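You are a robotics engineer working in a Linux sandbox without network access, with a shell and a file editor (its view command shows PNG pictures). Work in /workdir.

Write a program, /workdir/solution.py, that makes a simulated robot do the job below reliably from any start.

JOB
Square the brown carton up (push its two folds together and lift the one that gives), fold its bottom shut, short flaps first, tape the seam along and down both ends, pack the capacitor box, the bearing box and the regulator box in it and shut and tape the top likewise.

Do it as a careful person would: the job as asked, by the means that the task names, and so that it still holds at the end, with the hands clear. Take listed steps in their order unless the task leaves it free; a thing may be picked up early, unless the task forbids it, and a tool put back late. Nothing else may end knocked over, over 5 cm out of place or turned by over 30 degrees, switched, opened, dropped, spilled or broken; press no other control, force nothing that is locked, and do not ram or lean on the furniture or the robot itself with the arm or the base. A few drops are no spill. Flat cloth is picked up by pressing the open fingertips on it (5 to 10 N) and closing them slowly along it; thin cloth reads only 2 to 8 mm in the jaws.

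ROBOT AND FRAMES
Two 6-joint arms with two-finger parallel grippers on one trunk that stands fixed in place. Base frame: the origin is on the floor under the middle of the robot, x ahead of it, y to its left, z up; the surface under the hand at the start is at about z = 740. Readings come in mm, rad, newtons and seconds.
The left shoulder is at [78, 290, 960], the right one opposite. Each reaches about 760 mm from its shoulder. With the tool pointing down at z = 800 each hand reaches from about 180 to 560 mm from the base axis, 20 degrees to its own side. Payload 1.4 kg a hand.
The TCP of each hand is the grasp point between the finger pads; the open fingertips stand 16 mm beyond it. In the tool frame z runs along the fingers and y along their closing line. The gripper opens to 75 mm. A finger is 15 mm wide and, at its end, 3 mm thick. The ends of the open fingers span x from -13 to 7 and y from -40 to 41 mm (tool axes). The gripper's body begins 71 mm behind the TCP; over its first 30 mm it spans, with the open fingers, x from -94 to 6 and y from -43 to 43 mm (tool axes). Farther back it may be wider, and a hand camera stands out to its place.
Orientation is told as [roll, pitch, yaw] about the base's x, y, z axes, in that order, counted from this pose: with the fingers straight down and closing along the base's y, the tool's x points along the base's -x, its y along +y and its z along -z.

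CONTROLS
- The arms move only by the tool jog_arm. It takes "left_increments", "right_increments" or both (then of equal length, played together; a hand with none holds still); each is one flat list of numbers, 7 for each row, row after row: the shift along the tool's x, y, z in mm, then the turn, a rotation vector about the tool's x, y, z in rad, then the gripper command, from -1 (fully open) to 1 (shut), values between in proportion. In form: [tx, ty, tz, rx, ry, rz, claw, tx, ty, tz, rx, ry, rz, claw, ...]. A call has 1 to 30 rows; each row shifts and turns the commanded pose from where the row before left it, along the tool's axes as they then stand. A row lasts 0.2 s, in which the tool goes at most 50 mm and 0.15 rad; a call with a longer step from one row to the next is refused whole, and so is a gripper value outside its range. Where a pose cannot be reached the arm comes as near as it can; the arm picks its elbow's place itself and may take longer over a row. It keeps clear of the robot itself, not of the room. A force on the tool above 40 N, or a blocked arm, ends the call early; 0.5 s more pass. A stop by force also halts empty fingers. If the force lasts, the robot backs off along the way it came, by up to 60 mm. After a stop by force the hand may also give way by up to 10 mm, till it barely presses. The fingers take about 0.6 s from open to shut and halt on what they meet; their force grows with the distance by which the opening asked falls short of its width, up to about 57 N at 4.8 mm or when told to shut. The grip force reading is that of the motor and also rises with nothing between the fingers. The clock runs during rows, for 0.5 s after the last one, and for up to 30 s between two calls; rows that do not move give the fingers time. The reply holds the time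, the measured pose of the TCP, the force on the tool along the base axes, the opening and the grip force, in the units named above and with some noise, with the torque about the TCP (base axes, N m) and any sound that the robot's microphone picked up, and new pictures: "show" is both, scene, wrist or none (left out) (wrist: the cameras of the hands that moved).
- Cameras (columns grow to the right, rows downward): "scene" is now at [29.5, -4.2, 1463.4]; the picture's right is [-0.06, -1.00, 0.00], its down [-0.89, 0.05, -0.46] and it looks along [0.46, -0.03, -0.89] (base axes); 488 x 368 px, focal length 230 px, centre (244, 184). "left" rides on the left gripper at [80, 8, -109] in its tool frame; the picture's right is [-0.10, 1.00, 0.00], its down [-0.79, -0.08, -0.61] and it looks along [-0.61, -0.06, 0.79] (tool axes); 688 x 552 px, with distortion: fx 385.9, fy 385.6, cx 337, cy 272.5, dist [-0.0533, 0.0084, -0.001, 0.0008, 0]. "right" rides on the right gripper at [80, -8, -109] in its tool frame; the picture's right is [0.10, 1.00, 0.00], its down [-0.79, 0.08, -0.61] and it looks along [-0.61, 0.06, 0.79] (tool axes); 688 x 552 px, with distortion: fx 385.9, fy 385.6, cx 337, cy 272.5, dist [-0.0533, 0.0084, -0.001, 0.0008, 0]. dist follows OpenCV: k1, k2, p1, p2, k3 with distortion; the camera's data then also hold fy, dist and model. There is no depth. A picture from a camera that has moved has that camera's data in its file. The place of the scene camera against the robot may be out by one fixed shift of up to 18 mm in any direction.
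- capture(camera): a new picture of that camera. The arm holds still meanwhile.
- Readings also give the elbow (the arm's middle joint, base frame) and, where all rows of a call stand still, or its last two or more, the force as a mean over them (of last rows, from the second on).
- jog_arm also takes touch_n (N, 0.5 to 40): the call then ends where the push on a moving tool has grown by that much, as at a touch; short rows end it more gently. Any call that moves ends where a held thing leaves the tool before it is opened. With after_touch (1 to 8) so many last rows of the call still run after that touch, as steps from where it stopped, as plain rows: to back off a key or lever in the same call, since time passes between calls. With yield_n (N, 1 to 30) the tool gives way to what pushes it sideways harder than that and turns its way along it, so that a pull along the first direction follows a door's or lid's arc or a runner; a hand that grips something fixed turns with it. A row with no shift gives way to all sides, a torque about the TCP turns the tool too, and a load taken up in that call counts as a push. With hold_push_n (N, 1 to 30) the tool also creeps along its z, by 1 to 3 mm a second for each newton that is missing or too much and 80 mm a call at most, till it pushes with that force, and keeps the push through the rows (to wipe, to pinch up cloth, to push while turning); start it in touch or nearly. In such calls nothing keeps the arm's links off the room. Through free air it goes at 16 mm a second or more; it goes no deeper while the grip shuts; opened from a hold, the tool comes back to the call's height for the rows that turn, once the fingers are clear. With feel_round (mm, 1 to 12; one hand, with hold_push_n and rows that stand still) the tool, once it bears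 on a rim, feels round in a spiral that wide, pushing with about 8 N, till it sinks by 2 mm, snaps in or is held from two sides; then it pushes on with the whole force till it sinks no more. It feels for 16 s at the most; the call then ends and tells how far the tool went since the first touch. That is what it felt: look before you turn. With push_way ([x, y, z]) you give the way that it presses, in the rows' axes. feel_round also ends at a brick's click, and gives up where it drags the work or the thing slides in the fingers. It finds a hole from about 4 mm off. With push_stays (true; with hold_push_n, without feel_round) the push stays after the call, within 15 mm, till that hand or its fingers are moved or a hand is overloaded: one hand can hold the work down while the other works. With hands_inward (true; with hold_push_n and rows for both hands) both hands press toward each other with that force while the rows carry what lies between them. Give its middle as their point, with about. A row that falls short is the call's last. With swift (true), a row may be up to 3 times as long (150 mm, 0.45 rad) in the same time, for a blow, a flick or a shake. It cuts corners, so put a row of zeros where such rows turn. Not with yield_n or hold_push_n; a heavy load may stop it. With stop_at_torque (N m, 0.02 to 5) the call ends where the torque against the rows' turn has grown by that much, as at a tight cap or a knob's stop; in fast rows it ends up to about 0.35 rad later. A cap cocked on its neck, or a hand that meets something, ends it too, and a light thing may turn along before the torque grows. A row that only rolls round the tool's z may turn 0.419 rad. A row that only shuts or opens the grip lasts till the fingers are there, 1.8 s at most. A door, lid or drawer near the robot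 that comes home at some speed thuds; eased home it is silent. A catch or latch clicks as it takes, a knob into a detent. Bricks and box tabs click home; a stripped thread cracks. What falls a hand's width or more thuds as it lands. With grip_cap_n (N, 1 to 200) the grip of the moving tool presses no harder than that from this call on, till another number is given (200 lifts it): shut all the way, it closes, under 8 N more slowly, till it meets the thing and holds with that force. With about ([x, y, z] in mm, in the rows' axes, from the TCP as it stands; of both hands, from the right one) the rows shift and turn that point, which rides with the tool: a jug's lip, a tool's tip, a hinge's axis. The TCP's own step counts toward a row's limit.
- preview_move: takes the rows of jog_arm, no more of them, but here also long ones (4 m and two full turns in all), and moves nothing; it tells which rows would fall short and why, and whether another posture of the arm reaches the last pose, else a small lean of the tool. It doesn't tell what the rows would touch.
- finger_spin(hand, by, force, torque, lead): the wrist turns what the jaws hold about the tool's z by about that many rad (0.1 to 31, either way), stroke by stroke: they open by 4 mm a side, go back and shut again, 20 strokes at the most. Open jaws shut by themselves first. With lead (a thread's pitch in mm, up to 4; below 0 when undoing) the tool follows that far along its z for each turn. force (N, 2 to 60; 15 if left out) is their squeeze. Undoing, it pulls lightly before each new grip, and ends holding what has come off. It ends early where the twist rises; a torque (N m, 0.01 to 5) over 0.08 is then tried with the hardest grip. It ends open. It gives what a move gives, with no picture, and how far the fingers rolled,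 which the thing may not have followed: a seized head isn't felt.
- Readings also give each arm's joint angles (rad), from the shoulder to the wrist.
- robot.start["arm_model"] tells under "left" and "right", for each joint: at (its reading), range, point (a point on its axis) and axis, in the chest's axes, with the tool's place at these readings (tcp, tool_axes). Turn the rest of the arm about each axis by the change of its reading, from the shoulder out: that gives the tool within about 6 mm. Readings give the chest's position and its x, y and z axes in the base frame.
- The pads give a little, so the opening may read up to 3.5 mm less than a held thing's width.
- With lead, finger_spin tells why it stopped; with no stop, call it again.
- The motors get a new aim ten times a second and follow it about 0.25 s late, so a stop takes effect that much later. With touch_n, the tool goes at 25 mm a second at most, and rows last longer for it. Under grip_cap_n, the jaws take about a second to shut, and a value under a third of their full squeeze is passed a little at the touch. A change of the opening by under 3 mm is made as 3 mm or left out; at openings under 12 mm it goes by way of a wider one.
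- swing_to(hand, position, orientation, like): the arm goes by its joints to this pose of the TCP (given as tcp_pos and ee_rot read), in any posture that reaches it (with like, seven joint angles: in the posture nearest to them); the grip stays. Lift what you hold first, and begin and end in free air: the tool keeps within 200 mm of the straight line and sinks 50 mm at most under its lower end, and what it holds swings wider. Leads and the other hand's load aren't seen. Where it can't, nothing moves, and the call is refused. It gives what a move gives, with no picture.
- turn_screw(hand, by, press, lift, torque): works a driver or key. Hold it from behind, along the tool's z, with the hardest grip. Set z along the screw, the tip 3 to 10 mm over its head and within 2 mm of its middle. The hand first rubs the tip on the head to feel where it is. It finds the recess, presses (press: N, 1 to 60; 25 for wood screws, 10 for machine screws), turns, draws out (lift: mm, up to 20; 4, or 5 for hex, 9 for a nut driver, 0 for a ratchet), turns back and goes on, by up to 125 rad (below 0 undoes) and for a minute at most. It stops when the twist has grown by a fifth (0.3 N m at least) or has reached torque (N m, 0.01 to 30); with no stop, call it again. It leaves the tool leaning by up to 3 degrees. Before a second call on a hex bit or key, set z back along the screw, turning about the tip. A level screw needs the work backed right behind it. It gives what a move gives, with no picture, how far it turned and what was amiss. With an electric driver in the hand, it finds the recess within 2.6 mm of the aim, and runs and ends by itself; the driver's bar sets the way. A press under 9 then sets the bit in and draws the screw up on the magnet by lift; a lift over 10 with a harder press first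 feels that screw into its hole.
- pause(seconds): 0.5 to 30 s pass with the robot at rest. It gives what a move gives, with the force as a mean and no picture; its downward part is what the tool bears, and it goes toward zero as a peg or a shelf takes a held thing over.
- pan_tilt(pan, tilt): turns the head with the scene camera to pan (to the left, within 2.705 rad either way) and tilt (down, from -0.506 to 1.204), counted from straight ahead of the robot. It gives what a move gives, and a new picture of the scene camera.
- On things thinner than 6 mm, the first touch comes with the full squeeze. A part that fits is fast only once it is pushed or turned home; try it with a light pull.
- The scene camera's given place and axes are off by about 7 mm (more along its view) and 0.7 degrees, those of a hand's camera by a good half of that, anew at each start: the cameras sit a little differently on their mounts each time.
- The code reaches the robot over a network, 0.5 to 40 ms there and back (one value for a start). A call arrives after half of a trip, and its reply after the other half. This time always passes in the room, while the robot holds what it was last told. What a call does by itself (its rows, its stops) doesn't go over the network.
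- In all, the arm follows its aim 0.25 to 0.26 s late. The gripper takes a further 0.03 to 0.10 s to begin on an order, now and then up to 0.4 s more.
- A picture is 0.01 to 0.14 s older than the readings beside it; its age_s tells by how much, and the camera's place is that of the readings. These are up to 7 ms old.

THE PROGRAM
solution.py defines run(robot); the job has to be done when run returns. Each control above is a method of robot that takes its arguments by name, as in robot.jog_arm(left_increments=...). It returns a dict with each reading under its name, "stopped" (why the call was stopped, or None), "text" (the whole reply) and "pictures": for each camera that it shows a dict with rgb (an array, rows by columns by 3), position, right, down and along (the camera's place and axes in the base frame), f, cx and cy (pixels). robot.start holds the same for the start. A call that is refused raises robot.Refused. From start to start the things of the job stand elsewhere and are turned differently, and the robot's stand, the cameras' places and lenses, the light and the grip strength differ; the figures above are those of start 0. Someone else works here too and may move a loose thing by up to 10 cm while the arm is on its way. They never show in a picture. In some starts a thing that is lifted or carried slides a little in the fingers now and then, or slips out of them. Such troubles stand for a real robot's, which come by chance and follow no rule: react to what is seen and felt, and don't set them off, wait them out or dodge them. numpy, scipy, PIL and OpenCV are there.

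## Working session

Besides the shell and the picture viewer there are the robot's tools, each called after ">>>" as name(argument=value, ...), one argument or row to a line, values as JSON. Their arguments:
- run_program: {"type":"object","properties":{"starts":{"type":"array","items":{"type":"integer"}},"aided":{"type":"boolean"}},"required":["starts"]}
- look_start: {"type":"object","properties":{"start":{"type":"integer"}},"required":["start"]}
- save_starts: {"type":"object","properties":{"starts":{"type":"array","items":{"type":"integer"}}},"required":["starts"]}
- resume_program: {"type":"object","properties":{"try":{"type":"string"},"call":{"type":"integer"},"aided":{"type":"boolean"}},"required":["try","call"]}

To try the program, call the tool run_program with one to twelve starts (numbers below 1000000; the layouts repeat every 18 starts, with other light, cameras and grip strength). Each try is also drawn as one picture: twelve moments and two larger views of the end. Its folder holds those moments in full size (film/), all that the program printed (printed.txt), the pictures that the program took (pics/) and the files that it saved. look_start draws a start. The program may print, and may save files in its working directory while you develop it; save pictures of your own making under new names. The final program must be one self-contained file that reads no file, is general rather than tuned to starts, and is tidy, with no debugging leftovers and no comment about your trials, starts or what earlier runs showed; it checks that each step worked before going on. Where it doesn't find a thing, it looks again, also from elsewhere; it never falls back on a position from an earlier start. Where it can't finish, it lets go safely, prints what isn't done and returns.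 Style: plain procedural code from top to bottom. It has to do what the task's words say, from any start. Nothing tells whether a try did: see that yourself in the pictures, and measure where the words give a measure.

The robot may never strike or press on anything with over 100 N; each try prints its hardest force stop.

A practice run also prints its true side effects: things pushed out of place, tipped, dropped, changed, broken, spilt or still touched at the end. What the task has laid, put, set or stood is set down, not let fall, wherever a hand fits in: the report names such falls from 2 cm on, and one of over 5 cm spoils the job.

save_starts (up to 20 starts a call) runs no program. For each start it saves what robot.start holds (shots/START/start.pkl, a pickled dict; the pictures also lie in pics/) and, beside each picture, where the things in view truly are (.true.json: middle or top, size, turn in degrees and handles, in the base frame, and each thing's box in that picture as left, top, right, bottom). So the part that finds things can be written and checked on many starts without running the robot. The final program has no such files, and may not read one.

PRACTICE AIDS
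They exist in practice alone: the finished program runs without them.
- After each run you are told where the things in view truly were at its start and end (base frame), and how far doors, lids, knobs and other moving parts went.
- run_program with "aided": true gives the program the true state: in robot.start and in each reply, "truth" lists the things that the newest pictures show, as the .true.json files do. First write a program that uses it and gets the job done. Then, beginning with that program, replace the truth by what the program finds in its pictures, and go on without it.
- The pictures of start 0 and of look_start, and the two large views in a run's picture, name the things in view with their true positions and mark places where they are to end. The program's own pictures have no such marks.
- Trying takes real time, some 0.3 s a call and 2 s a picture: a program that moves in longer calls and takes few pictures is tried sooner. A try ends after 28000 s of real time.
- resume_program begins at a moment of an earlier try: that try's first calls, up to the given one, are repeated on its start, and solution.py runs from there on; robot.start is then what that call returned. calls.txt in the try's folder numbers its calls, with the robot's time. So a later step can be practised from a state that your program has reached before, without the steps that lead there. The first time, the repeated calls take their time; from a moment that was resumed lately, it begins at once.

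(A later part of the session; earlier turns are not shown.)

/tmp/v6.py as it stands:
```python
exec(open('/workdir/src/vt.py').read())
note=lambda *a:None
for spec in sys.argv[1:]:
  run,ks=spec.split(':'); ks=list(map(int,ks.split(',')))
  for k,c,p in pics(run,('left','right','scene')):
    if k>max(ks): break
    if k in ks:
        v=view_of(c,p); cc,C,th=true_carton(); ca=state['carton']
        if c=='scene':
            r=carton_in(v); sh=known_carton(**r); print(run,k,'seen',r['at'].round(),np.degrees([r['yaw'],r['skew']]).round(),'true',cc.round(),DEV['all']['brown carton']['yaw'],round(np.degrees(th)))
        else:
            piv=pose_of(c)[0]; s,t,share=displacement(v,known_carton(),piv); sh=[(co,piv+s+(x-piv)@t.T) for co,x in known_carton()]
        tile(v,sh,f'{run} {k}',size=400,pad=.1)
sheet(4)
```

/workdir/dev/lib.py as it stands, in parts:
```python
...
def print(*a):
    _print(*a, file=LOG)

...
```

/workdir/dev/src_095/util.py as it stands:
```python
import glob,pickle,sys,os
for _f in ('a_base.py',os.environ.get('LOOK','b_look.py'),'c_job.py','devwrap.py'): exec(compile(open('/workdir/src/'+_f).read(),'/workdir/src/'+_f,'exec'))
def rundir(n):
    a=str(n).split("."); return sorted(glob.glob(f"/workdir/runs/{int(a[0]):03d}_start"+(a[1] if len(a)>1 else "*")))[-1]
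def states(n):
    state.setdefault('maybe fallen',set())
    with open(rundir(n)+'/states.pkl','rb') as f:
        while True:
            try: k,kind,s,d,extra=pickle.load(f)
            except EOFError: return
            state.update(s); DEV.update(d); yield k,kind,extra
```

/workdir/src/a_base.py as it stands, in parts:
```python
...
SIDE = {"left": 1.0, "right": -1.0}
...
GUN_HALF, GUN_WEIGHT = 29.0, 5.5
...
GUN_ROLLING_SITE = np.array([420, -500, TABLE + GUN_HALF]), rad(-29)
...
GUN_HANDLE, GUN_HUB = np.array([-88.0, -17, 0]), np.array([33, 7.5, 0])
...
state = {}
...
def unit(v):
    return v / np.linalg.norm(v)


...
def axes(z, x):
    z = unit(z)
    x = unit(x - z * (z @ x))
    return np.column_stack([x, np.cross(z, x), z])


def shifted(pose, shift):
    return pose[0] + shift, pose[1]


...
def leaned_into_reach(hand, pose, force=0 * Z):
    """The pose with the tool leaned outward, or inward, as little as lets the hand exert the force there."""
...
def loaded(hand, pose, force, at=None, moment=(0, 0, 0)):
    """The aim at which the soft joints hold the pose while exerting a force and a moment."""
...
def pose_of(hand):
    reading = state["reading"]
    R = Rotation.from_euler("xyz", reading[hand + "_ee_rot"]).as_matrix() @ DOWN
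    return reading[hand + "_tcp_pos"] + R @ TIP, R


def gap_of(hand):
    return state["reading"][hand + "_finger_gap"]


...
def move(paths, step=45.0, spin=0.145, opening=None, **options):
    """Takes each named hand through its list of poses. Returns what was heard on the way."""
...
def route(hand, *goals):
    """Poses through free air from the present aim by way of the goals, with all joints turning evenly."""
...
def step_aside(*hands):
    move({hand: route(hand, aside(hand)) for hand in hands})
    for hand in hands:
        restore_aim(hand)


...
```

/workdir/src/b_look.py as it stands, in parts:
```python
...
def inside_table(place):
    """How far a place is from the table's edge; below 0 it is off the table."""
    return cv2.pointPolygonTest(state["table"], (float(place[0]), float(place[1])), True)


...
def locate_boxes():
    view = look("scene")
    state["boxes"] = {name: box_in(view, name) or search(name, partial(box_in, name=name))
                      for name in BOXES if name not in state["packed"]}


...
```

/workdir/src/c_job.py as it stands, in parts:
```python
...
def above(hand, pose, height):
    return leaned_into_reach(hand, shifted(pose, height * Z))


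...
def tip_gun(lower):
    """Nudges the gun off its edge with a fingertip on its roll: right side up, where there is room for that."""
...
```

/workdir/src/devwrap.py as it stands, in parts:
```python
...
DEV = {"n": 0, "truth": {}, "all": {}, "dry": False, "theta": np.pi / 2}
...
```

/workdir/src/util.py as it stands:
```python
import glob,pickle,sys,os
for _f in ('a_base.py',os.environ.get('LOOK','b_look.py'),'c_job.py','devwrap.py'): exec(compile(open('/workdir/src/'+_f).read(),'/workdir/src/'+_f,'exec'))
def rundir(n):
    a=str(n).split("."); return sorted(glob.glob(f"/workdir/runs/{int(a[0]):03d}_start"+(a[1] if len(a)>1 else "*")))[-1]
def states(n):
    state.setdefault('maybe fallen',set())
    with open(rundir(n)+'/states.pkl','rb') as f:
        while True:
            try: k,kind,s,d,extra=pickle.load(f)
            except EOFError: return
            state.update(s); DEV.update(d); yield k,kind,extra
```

```bash
cd /workdir; ls runs/107_start98/*.png | tail -14; python3 - <<'E'
import cv2,glob,numpy as np
fs=[f for f in sorted(glob.glob('/workdir/runs/107_start98/c0*.png')) if 230<int(f.split('/c0')[-1][:3])<268]
T=[]
for f in fs[:8]:
    im=cv2.imread(f); im=cv2.resize(im[40:260,220:488] if 'scene' in f else im,(400,330),interpolation=cv2.INTER_CUBIC); cv2.putText(im,f[-15:],(3,13),0,.45,(255,255,0),1); T.append(im)
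T+=[T[0]*0]*(-len(T)%4)
cv2.imwrite('pics/s.png',np.vstack([np.hstack(T[i:i+4]) for i in range(0,len(T),4)]))
E
```

```text
runs/107_start98/c0187_left.png
runs/107_start98/c0189_scene.png
runs/107_start98/c0212_scene.png
runs/107_start98/c0242_scene.png
runs/107_start98/c0243_scene.png
runs/107_start98/c0247_scene.png
runs/107_start98/c0249_right.png
runs/107_start98/c0261_scene.png
runs/107_start98/c0262_scene.png
runs/107_start98/c0264_right.png
runs/107_start98/c0274_scene.png
runs/107_start98/c0275_scene.png
runs/107_start98/c0277_right.png
runs/107_start98/film.png
```

View /workdir/pics/s.png

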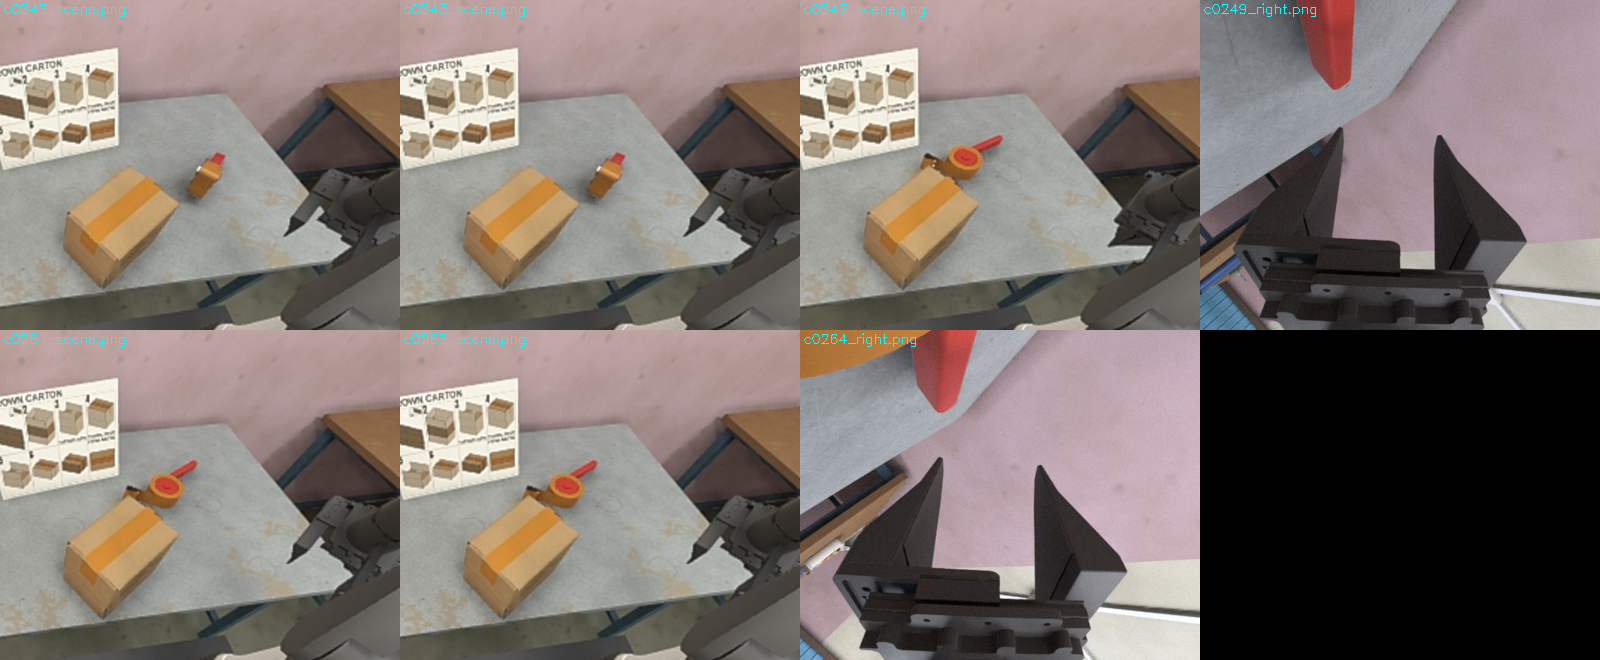

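```bash
cd /workdir; ./l 107.98 | tail -14 | sed 's/| w=.*yaw/| yaw/' | cut -c1-170; cat > /tmp/a5.py <<'E'
exec(open('/workdir/src/util.py').read())
a,b=map(int,sys.argv[2].split('-'))
for k,kind,extra in states(sys.argv[1]):
    if a<=k<=b and kind=='jog_arm':
        t=DEV['all']['red tape gun']; p,R=pose_of('right')
        print(k,p.round(),R[:,2].round(2),'aim',state['aim']['right'][0].round(),gap_of('right'),t['centre'],t['yaw'],t['tilt'],'' if 'red tape gun' in DEV['truth'] else 'old',state['gun'][0].round())
E
python3 /tmp/a5.py 107.98 228-252; sed -n '/^def above/,/^def take_box/p' src/c_job.py; sed -n '/^def leaned_into_reach/,/^def loaded/p' src/a_base.py
```

```text
 226 roll [-115 -57 44 4 0] [2 -0 -3] [391 -273] roller [-105 3 -60] lean 44 true [-125 11 -55]
 ## 227 ['heard: snap']
 227 roll [-115 -60 36 4 0] [2 -2 -2] heard: snap [392 -272] roller [-109 3 -62] lean 35 true [-127 13 -53]
 228 roll [-150 50 25 0 0] [2 -5 -4] [391 -272] roller [-139 3 54] lean 24 true [-154 13 67]
 ## 230 ['heard: thud', 'stopped in row 5 (right hand): the held thing left the tool; the commanded pose is now the measured one']
 230 !! what was held slipped out of the fingers | yaw -57
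 249 offset tape gun right [6 9 -14] [6 -6 1] 0.92
 251 !! the tape gun's handle was missed
 264 offset tape gun right [10 1 -13] [8 -5 2] 0.83
 264 !! the right hand cannot reach [740 -628 787]
 277 offset tape gun right [3 6 -13] [9 -4 4] 0.84
 277 !! the right hand cannot reach [734 -623 786]
require:321 < within_ranges:152 < cut_into_rows:222 < move:243 < lead_gun:1158 < shift_gun:1179 < bring_gun:1219 < take_gun:1271 < tape_seam:1512 < attempt:1667 RuntimeEr
 277 failed
228 [ 313. -101. 1152.] [ 0.9  0.4 -0.2] aim [ 325. -124. 1042.] 22.0 [298.0, -134.0, 1134.0] -44.0 98  [ 391. -534.  769.]
229 [ 487. -501. 1169.] [ 0.9  0.3 -0.3] aim [ 318. -101. 1179.] 22.0 [461.0, -534.0, 1137.0] -35.0 92  [ 391. -534.  769.]
230 [ 498. -511. 1010.] [ 0.9  0.3 -0.2] aim [ 492. -501. 1197.] 0.0 [562.0, -627.0, 789.0] 131.0 90  [ 391. -534.  769.]
231 [ 498. -511. 1010.] [ 0.9  0.3 -0.2] aim [ 498. -511. 1010.] 0.0 [562.0, -627.0, 789.0] 131.0 90  [ 391. -534.  769.]
232 [ 498. -511. 1010.] [ 0.9  0.3 -0.2] aim [ 498. -511. 1010.] 12.0 [562.0, -627.0, 789.0] 131.0 90  [ 391. -534.  769.]
233 [ 471. -518. 1059.] [ 0.9  0.3 -0.3] aim [ 498. -511. 1010.] 12.0 [562.0, -627.0, 789.0] 131.0 90  [ 391. -534.  769.]
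234 [ 470. -518. 1060.] [ 0.9  0.3 -0.3] aim [ 470. -519. 1067.] 75.0 [562.0, -627.0, 789.0] 131.0 90  [ 391. -534.  769.]
235 [ 218. -523.  995.] [ 0.2 -0.2 -1. ] aim [ 470. -519. 1067.] 75.0 [562.0, -627.0, 789.0] 131.0 90  [ 391. -534.  769.]
237 [ 219. -524.  996.] [ 0.2 -0.2 -1. ] aim [ 218. -525. 1000.] 75.0 [562.0, -627.0, 789.0] 131.0 90  [ 391. -534.  769.]
238 [ 219. -524.  996.] [ 0.2 -0.2 -1. ] aim [ 218. -525. 1000.] 75.0 [562.0, -627.0, 789.0] 131.0 90  [ 391. -534.  769.]
239 [ 219. -524.  996.] [ 0.2 -0.2 -1. ] aim [ 218. -525. 1000.] 75.0 [562.0, -627.0, 789.0] 131.0 90  [ 391. -534.  769.]
240 [ 219. -524.  996.] [ 0.2 -0.2 -1. ] aim [ 218. -525. 1000.] 75.0 [562.0, -627.0, 789.0] 131.0 90  [ 391. -534.  769.]
244 [ 489. -641.  829.] [ 0.6  0.1 -0.8] aim [ 218. -525. 1000.] 0.0 [562.0, -627.0, 789.0] 131.0 90  [ 557. -625.  790.]
245 [ 535. -597.  937.] [ 0.7  0.1 -0.7] aim [ 490. -640.  820.] 0.0 [664.0, -552.0, 769.0] 109.0 0  [ 557. -625.  790.]
246 [ 223. -526. 1001.] [ 0.2 -0.2 -0.9] aim [ 534. -600.  945.] 0.0 [664.0, -552.0, 769.0] 109.0 0 old [ 557. -625.  790.]
248 [ 714. -636.  845.] [ 0.8 -0.4 -0.5] aim [ 218. -525. 1000.] 61.8 [664.0, -552.0, 769.0] 109.0 0  [ 653. -551.  769.]
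250 [ 710. -619.  777.] [ 0.7 -0.3 -0.6] aim [ 712. -632.  834.] 61.8 [670.0, -553.0, 769.0] 109.0 0  [ 653. -551.  769.]
251 [ 713. -621.  780.] [ 0.7 -0.4 -0.6] aim [ 702. -615.  747.] 0.0 [670.0, -557.0, 769.0] 114.0 0  [ 653. -551.  769.]
252 [ 710. -627.  776.] [ 0.7 -0.4 -0.6] aim [ 702. -615.  747.] 0.0 [671.0, -557.0, 769.0] 115.0 0  [ 653. -551.  769.]
def above(hand, pose, height):
    return leaned_into_reach(hand, shifted(pose, height * Z))


def at_carton(place, distance):
    return state["carton"]["stance"] != "lying" and np.linalg.norm((place - state["carton"]["at"])[:2]) < distance


def clear_above(hand, pose, height):
    """The pose raised by a height, or over the flaps where it is in or next to the standing carton."""
    return above(hand, pose, max(height, TABLE + 230 - pose[0][2]) if at_carton(pose[0], 200) else height)


def draw_nearer(name):
    """Drags a box that no grasp reaches toward the shoulder, with the fingertips on its top."""
    top = state["boxes"][name][0] + state["boxes"][name][2] * Z
    out = unit((top - (60, 300, 0)) * (1, 1, 0))
    pose = leaned_into_reach("left", (top + 5 * out, axes(-Z, -out)))
    press = -3 * Z
    move({"left": route("left", above("left", pose, 50))}, opening=15)
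    move({"left": [loaded("left", pose, press), loaded("left", shifted(pose, -90 * out), press),
                   shifted(pose, 60 * Z - 90 * out)]}, step=15)
    step_aside("left")
    locate_boxes()


def take_box(name):
def leaned_into_reach(hand, pose, force=0 * Z):
    """The pose with the tool leaned outward, or inward, as little as lets the hand exert the force there."""
    across = unit(np.cross(pose[0] - (60, 300 * SIDE[hand], 0), Z))
    for margin, degrees in itertools.product((0.12, 0.02), sorted(range(-60, 61, 2), key=abs)):
        leaned = pose[0], turn(rad(degrees) * across) @ pose[1]
        if reachable(hand, leaned, margin) and solve_arm(hand, loaded(hand, leaned, force))[1] > margin - 0.08:
            return leaned
    raise RuntimeError(f"the {hand} hand cannot reach {pose[0].round()}")


def within_ranges(hand, pose):
    """The pose, or the nearest one to it where a joint would just pass its end."""
    q, margin = solve_arm(hand, pose)
    require(margin > -0.2, f"the {hand} hand cannot reach {pose[0].round()}")
    return pose if margin > 0.01 else arm_chain(hand, np.clip(q, JOINT_LOW + 0.01, JOINT_HIGH - 0.01))[-1]


def loaded(hand, pose, force, at=None, moment=(0, 0, 0)):
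```

```bash
cd /workdir; sed -n '/^# Colour, corners/,/^def resting_gun_shape/p' src/b_look.py; python3 - <<'E'
import cv2,glob,numpy as np
fs=['runs/107_start98/c0138_right.png','runs/107_start98/c0147_right.png']+sorted(glob.glob('runs/107_start92/c001*right.png'))+sorted(glob.glob('runs/107_start97/c001*right.png'))
cv2.imwrite('pics/s.png',np.hstack([cv2.resize(cv2.imread(f),(430,345)) for f in fs[:4]]))
E
```

```text
# Colour, corners, and a point that ranks the part from back to front.
GUN_PARTS = (("red", prism(itertools.product((-154, -29), (-28, -6)), -10, 20), (-93, -17, 0)),
             ("tape", prism(disc(33, 7.5, 55), -20, 26), (33, 7.5, 0)),
             ("tape", prism(disc(141.5, -50.5, 12) + [(45, -47)], -22, 24), (110, -50, 0)),
             ("red", prism(disc(33, 7.5, 37), 26, 29), (0, 0, 2000)),
             ("red", prism(disc(33, 7.5, 37), -21, -20), (0, 0, -2000)),
             (None, prism([(-45, 20), (-45, -30), (140, -62), (152, -48), (132, -24), (45, 20)], -29, -27), (0, 0, -3000)))


def gun_shape(view, place, G):
    sight = G.T @ (place - view["place"])
    return [(colour, place + corners @ G.T) for colour, corners, _ in sorted(GUN_PARTS, key=lambda part: -sight @ part[2])]


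def resting_gun(lie, numbers):
    """Place and axes of the gun when it touches the table."""
    x, y, yaw = numbers
    return vec(x, y, TABLE - min((corners @ lie[2]).min() for _, corners, _ in GUN_PARTS)), turn(yaw * Z) @ lie


def resting_gun_shape(view, lie, numbers):
```

View /workdir/pics/s.png

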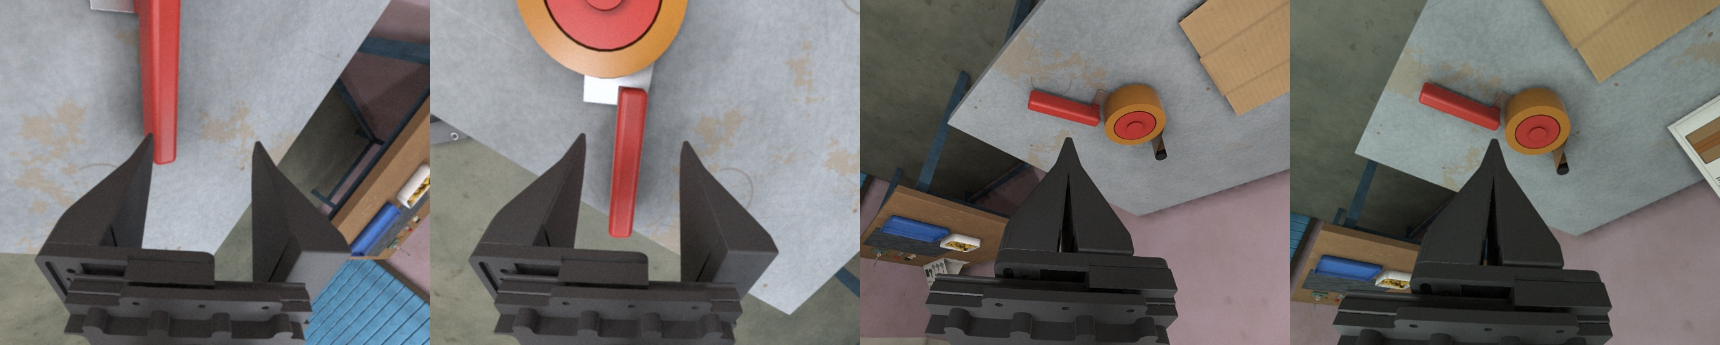

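```bash
cd /workdir/src; grep -n "draw_nearer" -B3 -A3 c_job.py | sed -n 8,30p; grep -n "(60, -300, 0)\|(60, 300" *.py | cut -c1-170
```

```text
--
59-    """Picks a box up with the left hand and notes the grasp in the box's own frame."""
60-    for _ in range(3):
61-        if not box_grasp(name):
62:            draw_nearer(name)
63-    grasp, expected = box_grasp(name), state["boxes"][name][0]
64-    require(grasp, f"the {name} cannot be reached")
65-    move({"left": route("left", clear_above("left", grasp[0], 100)) + [above("left", grasp[0], 55)]}, opening=75)
a_base.py:107:    p, R, chain = vec(60, 300 * side, 960), np.eye(3), []
a_base.py:118:    wrist = pose[0] - pose[1] @ (44, 0, 182.3) - (60, 300 * side, 960)
a_base.py:141:    across = unit(np.cross(pose[0] - (60, 300 * SIDE[hand], 0), Z))
a_base.py:305:    return leaned_into_reach(hand, (vec(60, 300 * SIDE[hand], 1000) + reach * swing @ X, swing @ turn(-0.3 * Y) @ DOWN))
c_job.py:48:    out = unit((top - (60, 300, 0)) * (1, 1, 0))
c_job.py:472:            out = (handle - (60, -300, 0)) * (1, 1, 0)
c_job.py:499:    way, out = max((-G[:, 2], G[:, 2]), key=room), unit((hub - (60, -300, 0)) * (1, 1, 0))
```

```bash
cd /workdir/src; ./sub a_base.py <<'E'
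def reachable(hand, pose, margin=0.08):
===>
def outward(hand, place):
    """The level way from a shoulder to a place."""
    return (place - (60, 300 * SIDE[hand], 0)) * (1, 1, 0)


def reachable(hand, pose, margin=0.08):
=====
np.cross(pose[0] - (60, 300 * SIDE[hand], 0), Z)
===>
np.cross(outward(hand, pose[0]), Z)
E
./sub c_job.py <<'E'
def draw_nearer(name):
...
def take_box(name):
===>
def draw_nearer(hand, top, force):
    """Drags a thing that no grasp reaches toward the shoulder, with the fingertips on its top."""
    out = unit(outward(hand, top))
    pose = leaned_into_reach(hand, (top + 5 * out, axes(-Z, -out)), -force * Z)
    move({hand: route(hand, above(hand, pose, 50))}, opening=15)
    move({hand: [loaded(hand, pose, -force * Z), loaded(hand, shifted(pose, -90 * out), -force * (Z + 0.4 * out)),
                 shifted(pose, 60 * Z - 90 * out)]}, step=15)
    step_aside(hand)


def take_box(name):
=====
            draw_nearer(name)
===>
            draw_nearer("left", state["boxes"][name][0] + state["boxes"][name][2] * Z, 3)
            locate_boxes()
=====
(handle - (60, -300, 0)) * (1, 1, 0)
===>
outward("right", handle)
=====
        return min(inside_table(hub + 90 * way), np.linalg.norm(hub + 90 * way - state["carton"]["at"]) - 150, 20)
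===>
        landing = hub + 90 * way
        return min(inside_table(landing), np.linalg.norm(landing - state["carton"]["at"]) - 150,
                   (660 - np.linalg.norm(outward("right", landing))) / 4, 20)
=====
unit((hub - (60, -300, 0)) * (1, 1, 0))
===>
unit(outward("right", hub))
=====
        facing = round(state["gun"][1][2, 2])
        goal = site if facing > 0 else GUN_ROLLING_SITE
        if not facing:
            tip_gun(lower)
===>
        place, G = state["gun"]
        facing, hub = round(G[2, 2]), place + G @ GUN_HUB
        goal = site if facing > 0 else GUN_ROLLING_SITE
        to_hub, to_handle = (np.linalg.norm(outward("right", part)) for part in (hub, place + G @ GUN_HANDLE))
        if not facing:
            tip_gun(lower)
        elif to_handle > max(590, to_hub + 60):
            draw_nearer("right", hub + GUN_HALF * Z, 10)
E
./sub devwrap.py <<'E'
                    if kind == "step" and n == call:
                        found.append((abs(s["reading"]["time"] - robot.start["time"]), s, d, extra))
                        break
===>
                    if n > call:
                        found.append(best)
                        break
                    if kind == "step":
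                        base, name = s, extra
                    best = (abs(s["reading"]["time"] - robot.start["time"]), dict(base, **s), d, name)
E
NODRY=1 ./mk 1 107.98 246 107.96 74 107.101 636 107.97 200; ../l 107.101 | grep "== tape the top"; ../l 107.97 | grep "== tape"
```

```text
 613 == tape the top t=924 real=835 | w=87 tb=41 tf=46 tl=96 tr=90 [434 -265 792] yaw -59
 200 == tape the bottom t=311 real=273 | w=87 bb=44 bf=45 bl=89 br=96 [415 -256 866] yaw -55
```

```bash
cd /workdir/src; NODRY=1 ./mk 1 107.98 246 107.96 74 107.101 613
```

```text
(no output)
```

>>> resume_program(
  try="107_start98",
  call=246,
  aided=true,
)

```text
start 98: the program ran to its end; ended at 392 s after 8 calls; force stops 0; side effects: none; picture: runs/108_start98/film.png
truly, at the start (base frame, mm): brown carton middle [539.0, -193.0, 742.0], turned -103.0 degrees; capacitor box middle [351.0, -29.0, 758.0], turned 142.0 degrees; brown carton inside top [496.0, -183.0, 818.0], turned -103.0 degrees; bearing box middle [372.0, 69.0, 754.0], turned 58.0 degrees; regulator box middle [543.0, 102.0, 762.0], turned -100.0 degrees; brown carton back bottom flap middle [418.0, -319.0, 751.0], turned to 0.0 degrees (shut 90.0, open 0.0); brown carton right bottom flap middle [414.0, -354.0, 744.0], turned to -0.0 degrees (shut 90.0, open 0.0); brown carton front bottom flap middle [453.0, -173.0, 742.0], turned to 0.0 degrees (shut 90.0, open 0.0); brown carton left bottom flap middle [464.0, -140.0, 748.0], turned to 0.0 degrees (shut 90.0, open 0.0); brown carton back wall middle [505.0, -339.0, 751.0], turned to 178.0 degrees (shut 90.0, open 0.0); brown carton left wall middle [547.0, -159.0, 748.0], turned to 2.0 degrees (shut 90.0, open 0.0); brown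 carton back top flap middle [591.0, -360.0, 751.0], turned to 0.0 degrees (shut 90.0, open 0.0); brown carton front top flap middle [626.0, -214.0, 742.0], turned to 0.0 degrees (shut 90.0, open 0.0); brown carton left top flap middle [630.0, -179.0, 748.0], turned to 0.0 degrees (shut 90.0, open 0.0)
truly, at the end (base frame, mm): brown carton middle [325.0, -312.0, 866.0], turned -57.0 degrees; capacitor box middle [505.0, 296.0, 758.0], turned 179.0 degrees; brown carton inside top [390.0, -270.0, 911.0], turned -57.0 degrees; bearing box middle [431.0, 280.0, 754.0], turned 178.0 degrees; regulator box middle [319.0, 280.0, 762.0], turned 179.0 degrees; brown carton front top flap middle [325.0, -312.0, 778.0], turned to -0.3 degrees (shut 90.0, open 0.0); brown carton front bottom flap middle [357.0, -291.0, 917.0], turned to 90.3 degrees (shut 90.0, open 0.0); brown carton right top flap middle [452.0, -366.0, 782.0], turned to 0.0 degrees (shut 90.0, open 0.0); brown carton right bottom flap middle [433.0, -333.0, 913.0], turned to 90.0 degrees (shut 90.0, open 0.0); brown carton left top flap middle [331.0, -179.0, 782.0], turned to 1.2 degrees (shut 90.0, open 0.0); brown carton left bottom flap middle [350.0, -211.0, 913.0], turned to 90.0 degrees (shut 90.0, open 0.0); brown carton left wall middle [331.0, -179.0, 866.0], turned to 87.4 degrees (shut 90.0, open 0.0); brown carton back bottom flap middle [426.0, -254.0, 917.0], turned to 90.1 degrees (shut 90.0, open 0.0); brown carton back top flap middle [457.0, -234.0, 778.0], turned to 1.8 degrees (shut 90.0, open 0.0); brown carton back wall middle [458.0, -233.0, 866.0], turned to 92.6 degrees (shut 90.0, open 0.0)
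truly, parts that move: brown carton back bottom flap turns from 90 (shut) to 0 (open) degrees: 0 at the start, -2.9 to 90.1 on the way, 90.1 at the end; brown carton right bottom flap turns from 90 (shut) to 0 (open) degrees: -0 at the start, -0.6 to 149.8 on the way, 90 at the end; brown carton front bottom flap turns from 90 (shut) to 0 (open) degrees: 0 at the start, -9.7 to 90.3 on the way, 90.3 at the end; brown carton left bottom flap turns from 90 (shut) to 0 (open) degrees: 0 at the start, 0 to 167.7 on the way, 90 at the end; brown carton back wall turns from 90 (shut) to 0 (open) degrees: 178 at the start, 45 to 178 on the way, 92.6 at the end; brown carton left wall turns from 90 (shut) to 0 (open) degrees: 2 at the start, 2 to 135 on the way, 87.4 at the end; brown carton back top flap turns from 90 (shut) to 0 (open) degrees: 0 at the start, -0.1 to 2.3 on the way, 1.8 at the end; brown carton front top flap turns from 90 (shut) to 0 (open) degrees: 0 at the start, -1.5 to 4.8 on the way, -0.3 at the end
```

>>> resume_program(
  try="107_start96",
  call=74,
  aided=true,
)

```text
start 96: the program ran to its end; ended at 1072 s after 819 calls; force stops 0; side effects: none; picture: runs/109_start96/film.png
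truly, at the start (base frame, mm): brown carton middle [375.0, -150.0, 742.0], turned -81.0 degrees; capacitor box middle [348.0, 160.0, 758.0], turned -73.0 degrees; brown carton inside top [331.0, -157.0, 818.0], turned -81.0 degrees; bearing box middle [414.0, 45.0, 754.0], turned 22.0 degrees; regulator box middle [502.0, 148.0, 762.0], turned 177.0 degrees; brown carton left bottom flap middle [285.0, -129.0, 748.0], turned to 0.0 degrees (shut 90.0, open 0.0); brown carton front bottom flap middle [287.0, -164.0, 742.0], turned to 0.0 degrees (shut 90.0, open 0.0); brown carton left wall middle [369.0, -115.0, 748.0], turned to 2.0 degrees (shut 90.0, open 0.0); brown carton left top flap middle [453.0, -101.0, 748.0], turned to 0.0 degrees (shut 90.0, open 0.0); brown carton back bottom flap middle [311.0, -312.0, 751.0], turned to 0.0 degrees (shut 90.0, open 0.0); brown carton front top flap middle [463.0, -135.0, 742.0], turned to 0.0 degrees (shut 90.0, open 0.0); brown carton back wall middle [399.0, -298.0, 751.0], turned to 178.0 degrees (shut 90.0, open 0.0); brown carton back top flap middle [487.0, -283.0, 751.0], turned to 0.0 degrees (shut 90.0, open 0.0); carton leaflet middle [707.0, -111.0, 873.0], turned -91.0 degrees
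truly, at the end (base frame, mm): brown carton middle [305.0, -17.0, 866.0], turned -92.0 degrees; capacitor box middle [313.0, 281.0, 758.0], turned -5.0 degrees; brown carton inside top [382.0, -19.0, 911.0], turned -92.0 degrees; bearing box middle [411.0, 323.0, 754.0], turned -5.0 degrees; regulator box middle [313.0, 390.0, 762.0], turned 175.0 degrees; brown carton left wall middle [386.0, 94.0, 866.0], turned to 90.8 degrees (shut 90.0, open 0.0); brown carton left bottom flap middle [385.0, 56.0, 908.0], turned to 97.8 degrees (shut 90.0, open 0.0); brown carton left top flap middle [386.0, 93.0, 781.0], turned to 0.7 degrees (shut 90.0, open 0.0); brown carton front bottom flap middle [305.0, -17.0, 955.0], turned to 0.4 degrees (shut 90.0, open 0.0); red tape gun middle [537.0, -582.0, 769.0], turned 17.0 degrees; brown carton back bottom flap middle [458.0, -19.0, 955.0], turned to 0.5 degrees (shut 90.0, open 0.0)
truly, parts that move: brown carton left bottom flap turns from 90 (shut) to 0 (open) degrees: 0 at the start, 0 to 172 on the way, 97.8 at the end; brown carton front bottom flap turns from 90 (shut) to 0 (open) degrees: 0 at the start, -12.8 to 2.9 on the way, 0.4 at the end; brown carton left wall turns from 90 (shut) to 0 (open) degrees: 2 at the start, 2 to 135 on the way, 90.8 at the end; brown carton left top flap turns from 90 (shut) to 0 (open) degrees: 0 at the start, 0 to 3.9 on the way, 0.7 at the end; brown carton back bottom flap turns from 90 (shut) to 0 (open) degrees: 0 at the start, -5.9 to 5 on the way, 0.5 at the end; brown carton front top flap turns from 90 (shut) to 0 (open) degrees: 0 at the start, -0.7 to 18.6 on the way, 8.2 at the end; brown carton back wall turns from 90 (shut) to 0 (open) degrees: 178 at the start, 45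 to 178 on the way, 89.2 at the end; brown carton back top flap turns from 90 (shut) to 0 (open) degrees: 0 at the start, -1.1 to 1.4 on the way, 0.8 at the end
```

>>> resume_program(
  try="107_start101",
  call=613,
  aided=true,
)

```text
start 101: the program ran to its end; ended at 1061 s after 89 calls; force stops 0; side effects: pk gun is still touched; picture: runs/110_start101/film.png
truly, at the start (base frame, mm): brown carton middle [340.0, -143.0, 742.0], turned -88.0 degrees; capacitor box middle [232.0, 101.0, 758.0], turned -39.0 degrees; brown carton inside top [296.0, -145.0, 818.0], turned -88.0 degrees; bearing box middle [504.0, 117.0, 754.0], turned 130.0 degrees; regulator box middle [437.0, 233.0, 762.0], turned -48.0 degrees; brown carton left bottom flap middle [254.0, -112.0, 748.0], turned to 0.0 degrees (shut 90.0, open 0.0); brown carton front bottom flap middle [251.0, -147.0, 742.0], turned to 0.0 degrees (shut 90.0, open 0.0); brown carton left wall middle [339.0, -108.0, 748.0], turned to 2.0 degrees (shut 90.0, open 0.0); brown carton back bottom flap middle [258.0, -297.0, 751.0], turned to 0.0 degrees (shut 90.0, open 0.0); brown carton back wall middle [346.0, -293.0, 751.0], turned to 178.0 degrees (shut 90.0, open 0.0); brown carton left top flap middle [423.0, -105.0, 748.0], turned to 0.0 degrees (shut 90.0, open 0.0); brown carton front top flap middle [429.0, -140.0, 742.0], turned to 0.0 degrees (shut 90.0, open 0.0); brown carton back top flap middle [435.0, -289.0, 751.0], turned to 0.0 degrees (shut 90.0, open 0.0); red tape gun middle [367.0, -548.0, 769.0], turned 3.0 degrees
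truly, at the end (base frame, mm): brown carton middle [476.0, -213.0, 792.0], turned -60.0 degrees; red tape gun middle [473.0, -536.0, 941.0], turned -17.0 degrees; brown carton right top flap middle [448.0, -319.0, 838.0], turned to 91.3 degrees (shut 90.0, open 0.0); brown carton right wall middle [468.0, -351.0, 792.0], turned to 87.4 degrees (shut 90.0, open 0.0); brown carton back top flap middle [380.0, -276.0, 843.0], turned to 90.3 degrees (shut 90.0, open 0.0); brown carton front top flap middle [443.0, -232.0, 843.0], turned to 90.5 degrees (shut 90.0, open 0.0); brown carton back wall middle [347.0, -296.0, 792.0], turned to 92.6 degrees (shut 90.0, open 0.0); brown carton left top flap middle [376.0, -189.0, 835.0], turned to 95.8 degrees (shut 90.0, open 0.0); brown carton left wall middle [355.0, -158.0, 792.0], turned to 87.4 degrees (shut 90.0, open 0.0); carton leaflet middle [710.0, -177.0, 873.0], turned -77.0 degrees
truly, parts that move: brown carton left bottom flap turns from 90 (shut) to 0 (open) degrees: 0 at the start, 0 to 172 on the way, 90 at the end; brown carton front bottom flap turns from 90 (shut) to 0 (open) degrees: 0 at the start, -5.8 to 90.4 on the way, 90 at the end; brown carton left wall turns from 90 (shut) to 0 (open) degrees: 2 at the start, 2 to 135 on the way, 87.4 at the end; brown carton back bottom flap turns from 90 (shut) to 0 (open) degrees: 0 at the start, -6.4 to 90.3 on the way, 90 at the end; brown carton back wall turns from 90 (shut) to 0 (open) degrees: 178 at the start, 45 to 178 on the way, 92.6 at the end; brown carton left top flap turns from 90 (shut) to 0 (open) degrees: 0 at the start, 0 to 172 on the way, 95.8 at the end; brown carton front top flap turns from 90 (shut) to 0 (open) degrees: 0 at the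 start, -6.1 to 90.5 on the way, 90.5 at the end; brown carton back top flap turns from 90 (shut) to 0 (open) degrees: 0 at the start, -5.4 to 90.4 on the way, 90.3 at the end
```

```bash
cd /workdir; for r in 108 109 110; do ./l $r | grep -v " roll \[" | cut -c1-130 | head -30; done; python3 /tmp/a5.py 108.98 246-262 | cut -c1-140
```

```text
#### 108_start98
 246 == tape the bottom t=384 real=0 | w=87 bb=90 bf=90 bl=90 [391 -273 867] yaw -57
 ## 250 ["right hand out of reach, approached as far as the arm can: row 12 (row 12: the arm would meet the robot's body; short by
 250 !! a move fell short | w=87 bb=90 bf=90 bl=90 br=90 tb=2 [392 -272 866] yaw -57
 ## 251 ["right hand out of reach, approached as far as the arm can: row 1 (row 1: the arm would meet the robot's body; short by 4
 251 !! a move fell short | w=87 bb=90 bf=90 bl=90 br=90 tb=2 [392 -272 866] yaw -57
 ## 252 ["right hand out of reach, approached as far as the arm can: row 1 (row 1: the arm would meet the robot's body; short by 4
 252 !! a move fell short | w=87 bb=90 bf=90 bl=90 br=90 tb=2 [392 -272 866] yaw -57
 ## 253 ["right hand out of reach, approached as far as the arm can: row 1 (row 1: the arm would meet the robot's body; short by 4
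 253 !! a move fell short | w=87 bb=90 bf=90 bl=90 br=90 tb=2 [392 -272 866] yaw -57
 ## 254 ["right hand out of reach, approached as far as the arm can: row 1 (row 1: the arm would meet the robot's body; short by 4
 254 !! a move fell short | w=87 bb=90 bf=90 bl=90 br=90 tb=2 [392 -272 866] yaw -57
require:326 < move:258 < let_go:1682 < attempt:1699 < attempt:1705 RuntimeError('a move fell short')
 254 failed | w=87 bb=90 bf=90 bl=90 br=90 tb=2 [392 -272 866] yaw -57
#### 109_start96
 74 == fold the short flaps of the bottom t=116 real=0 | w=72 [366 -128 866] yaw -94
 v carton 75 [6 1 4 -1]
 v carton 81 [15 1 6 -1]
 83 offset carton right [-12 8 -2] [1 -1 13] 0.64 [361 -59]
 99 folded right 101 5 | w=135 bf=-8 br=13 tf=6 tr=-3 [347 24 866] yaw -96
 v carton 105 [19 -3 12 -11]
 v carton 106 [17 -2 11 -8]
 v carton 108 [12 7 6 1]
 v carton 112 [13 5 4 1]
 114 offset carton right [-15 -3 1] [-2 -4 11] 0.69 [370 -30]
 129 folded right 108 5 | w=135 bf=-8 br=13 tf=10 tr=-5 [349 31 866] yaw -95
 v carton 135 [15 -4 9 -8]
 v carton 136 [15 -4 8 -8]
 v carton 138 [13 6 6 1]
 v carton 142 [14 3 4 -1]
 144 offset carton right [-7 -0 3] [-3 -6 16] 0.69 [376 -26]
 161 folded right 117 5 | w=135 bf=-8 br=13 tf=11 tr=-6 [356 34 866] yaw -93
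 v carton 167 [12 -4 7 -7]
 v carton 168 [11 -3 8 -7]
 v carton 174 [16 3 1 1]
 176 offset carton right [-6 -0 1] [-4 -8 18] 0.69 [374 -23]
 194 folded right 123 9 | w=135 bf=-11 br=16 tf=16 tr=-9 [356 34 865] yaw -93
 v carton 200 [13 -3 4 -5]
 v carton 201 [13 -3 4 -5]
 v carton 203 [11 6 1 2]
 v carton 207 [17 5 1 2]
 209 offset carton right [-4 -2 2] [-4 -6 17] 0.7 [368 -26]
 225 folded right 124 9 | w=135 bf=-11 br=16 tf=14 tr=-8 [353 34 865] yaw -93
 v carton 231 [15 -3 7 -6]
#### 110_start101
 613 == tape the top t=924 real=0 | w=87 tb=41 tf=46 tl=96 tr=90 [434 -265 792] yaw -59
 632 offset tape gun right [2 3 -5] [-2 -0 6] 0.62 [412 -255]
 635 gun held [1 8 -6]
 640 shade 0.20174418 | w=87 tb=41 tf=46 tl=96 tr=90 [412 -255 792] yaw -60
 640 offset carton left [-8 -7 13] [-7 0 3] 0.82 [412 -255]
 648 pressed [-2.5 -6.5 4.7] | w=87 tb=90 tf=90 tl=96 tr=91 [412 -254 792] yaw -60
 650 shade 0.0 | w=87 tb=90 tf=90 tl=96 tr=91 [412 -254 792] yaw -60
 650 shade 0.0 | w=87 tb=90 tf=90 tl=96 tr=91 [412 -254 792] yaw -60
 652 sighted 0.56 | w=87 tb=90 tf=90 tl=96 tr=91 [412 -254 792] yaw -60 roller [147 -12 12] lean -11 true [148 -5 14]
 ## 656 ['heard: snap, rip']
 679 sighted roller [-79 13] [-77 5] | w=87 tb=90 tf=90 tl=96 tr=91 [412 -254 792] yaw -60 roller [-81 4 12] lean 52 true [-80 14 
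 ## 695 ['heard: snap, rip, snap']
 702 tape [30 30 30 31 30 31 31 31 31 30 30 19 17] [412 -254]
 702 == lay the tape gun down after the top t=1060 real=200 | w=87 tb=90 tf=90 tl=96 tr=91 [412 -254 792] yaw -60
249 [ 274. -508.  851.] [-0.1 -0.5 -0.9] aim [ 534. -600.  945.] 15.0 [664.0, -552.0, 769.0] 109.0 0  [ 653. -551.  769.]
250 [ 153. -458.  781.] [-0.3 -0.3 -0.9] aim [ 639. -525.  848.] 15.0 [664.0, -552.0, 769.0] 109.0 0 old [ 653. -551.  769.]
251 [ 153. -458.  781.] [-0.3 -0.3 -0.9] aim [ 550. -491.  733.] 15.0 [664.0, -552.0, 769.0] 109.0 0 old [ 653. -551.  769.]
252 [ 153. -458.  781.] [-0.3 -0.3 -0.9] aim [ 506. -487.  738.] 15.0 [664.0, -552.0, 769.0] 109.0 0 old [ 653. -551.  769.]
253 [ 153. -458.  781.] [-0.3 -0.3 -0.9] aim [ 462. -483.  743.] 15.0 [664.0, -552.0, 769.0] 109.0 0 old [ 653. -551.  769.]
254 [ 153. -458.  781.] [-0.3 -0.3 -0.9] aim [ 418. -480.  749.] 15.0 [664.0, -552.0, 769.0] 109.0 0 old [ 653. -551.  769.]
```

```bash
cd /workdir; ./l 109 | grep "folded" | cut -c1-70 | awk '{printf "%s | ",$0} NR%2==0{print ""}' | head -14; python3 /tmp/a4.py 109.96 175-183; python3 /tmp/v6.py 109.96:83,144,176,209 107.98:83 107.92:80,81,82,83,84,85,86 107.99:80,81,82,83,84,85,86,87,88 | grep -v " v "
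```

```text
 99 folded right 101 5 | w=135 bf=-8 br=13 tf=6 tr=-3 [347 24 866] yaw |  129 folded right 108 5 | w=135 bf=-8 br=13 tf=10 tr=-5 [349 31 866] y | 
 161 folded right 117 5 | w=135 bf=-8 br=13 tf=11 tr=-6 [356 34 866] y |  194 folded right 123 9 | w=135 bf=-11 br=16 tf=16 tr=-9 [356 34 865]  | 
 225 folded right 124 9 | w=135 bf=-11 br=16 tf=14 tr=-8 [353 34 865]  |  256 folded right 125 9 | w=135 bf=-11 br=16 tf=13 tr=-7 [351 34 866]  | 
 288 folded right 122 12 | w=135 bf=-13 br=19 tf=18 tr=-11 [353 33 864 |  294 !! a short flap does not stay folded | w=90 br=8 [387 -22 866] ya | 
 329 folded right 117 5 | w=135 bf=-8 br=13 tf=15 tr=-9 [358 33 865] y |  360 folded right 124 5 | w=135 bf=-8 br=13 tf=15 tr=-8 [358 32 865] y | 
 393 folded right 114 5 | w=135 bf=-8 br=13 tf=15 tr=-8 [356 33 865] y |  425 folded right 122 9 | w=135 bf=-10 br=16 tf=18 tr=-10 [354 32 864] | 
 459 folded right 122 9 | w=135 bf=-11 br=17 tf=17 tr=-10 [355 33 865] |  493 folded right 123 9 | w=135 bf=-11 br=16 tf=17 tr=-10 [355 31 865] | 
 525 folded right 121 12 | w=135 bf=-12 br=19 tf=18 tr=-11 [353 34 864 |  531 !! a short flap does not stay folded | w=92 br=8 [383 -16 866] ya | 
 565 folded right 126 5 | w=135 bf=-8 br=13 tf=14 tr=-8 [354 32 865] y |  596 folded right 117 5 | w=135 bf=-8 br=13 tf=16 tr=-9 [359 34 865] y | 
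 627 folded right 118 5 | w=135 bf=-8 br=13 tf=14 tr=-8 [355 31 865] y |  658 folded right 119 9 | w=135 bf=-11 br=16 tf=16 tr=-9 [352 34 865]  | 
 689 folded right 122 9 | w=135 bf=-11 br=17 tf=16 tr=-9 [355 33 865]  |  720 folded right 126 9 | w=135 bf=-10 br=16 tf=15 tr=-9 [351 31 865]  | 
 751 folded right 121 12 | w=135 bf=-13 br=19 tf=17 tr=-10 [351 32 865 |  757 !! a short flap does not stay folded | w=92 br=8 [381 -18 866] ya | 
 792 folded right 114 5 | w=135 bf=-8 br=13 tf=15 tr=-8 [355 37 865] y |  823 folded right 125 5 | w=135 bf=-7 br=12 tf=12 tr=-6 [351 34 866] y | 
 856 folded right 170 5 | w=86 bf=-6 br=142 tf=19 [361 -36 864] yaw -9 |  887 folded left 173 9 | w=92 bf=-4 bl=172 br=84 tf=11 [370 -15 871] y | 
175 w 89 R-front [  38. -166.  110.] F [ 2. -0.  1.] gap 14.6 yaw -94.0 
177 w 89 R-front [  34. -126.  112.] F [ 3. -0.  1.] gap 44.8 yaw -94.0 
178 w 101 R-front [  36. -106.  113.] F [ 1. -3.  1.] gap 44.8 yaw -94.0 br=7
179 w 113 R-front [ 38. -97. 107.] F [-0. -4.  0.] gap 44.6 yaw -94.0 br=9 tf=3
180 w 121 R-front [ 50. -85. 105.] F [ 1. -3.  1.] gap 44.6 yaw -94.0 bf=-3 br=9 tf=4
181 w 130 R-front [ 61. -72.  96.] F [-1. -3.  0.] gap 44.6 yaw -94.0 bf=-3 br=7 tf=4
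182 w 132 R-front [ 71. -62.  82.] F [-2. -2. -1.] gap 36.6 yaw -94.0 bf=-2 br=4 tf=3
183 w 132 R-front [ 77. -56.  64.] F [-2. -3. -0.] gap 22.4 yaw -94.0 bf=-2 br=5 tf=3
107.92 81 seen [367. -55. 740.] [-89.  68.] true [366. -59. 868.] -90.0 71
107.99 80 seen [360. -57. 740.] [-88.  64.] true [362. -52. 868.] -89.0 69
```

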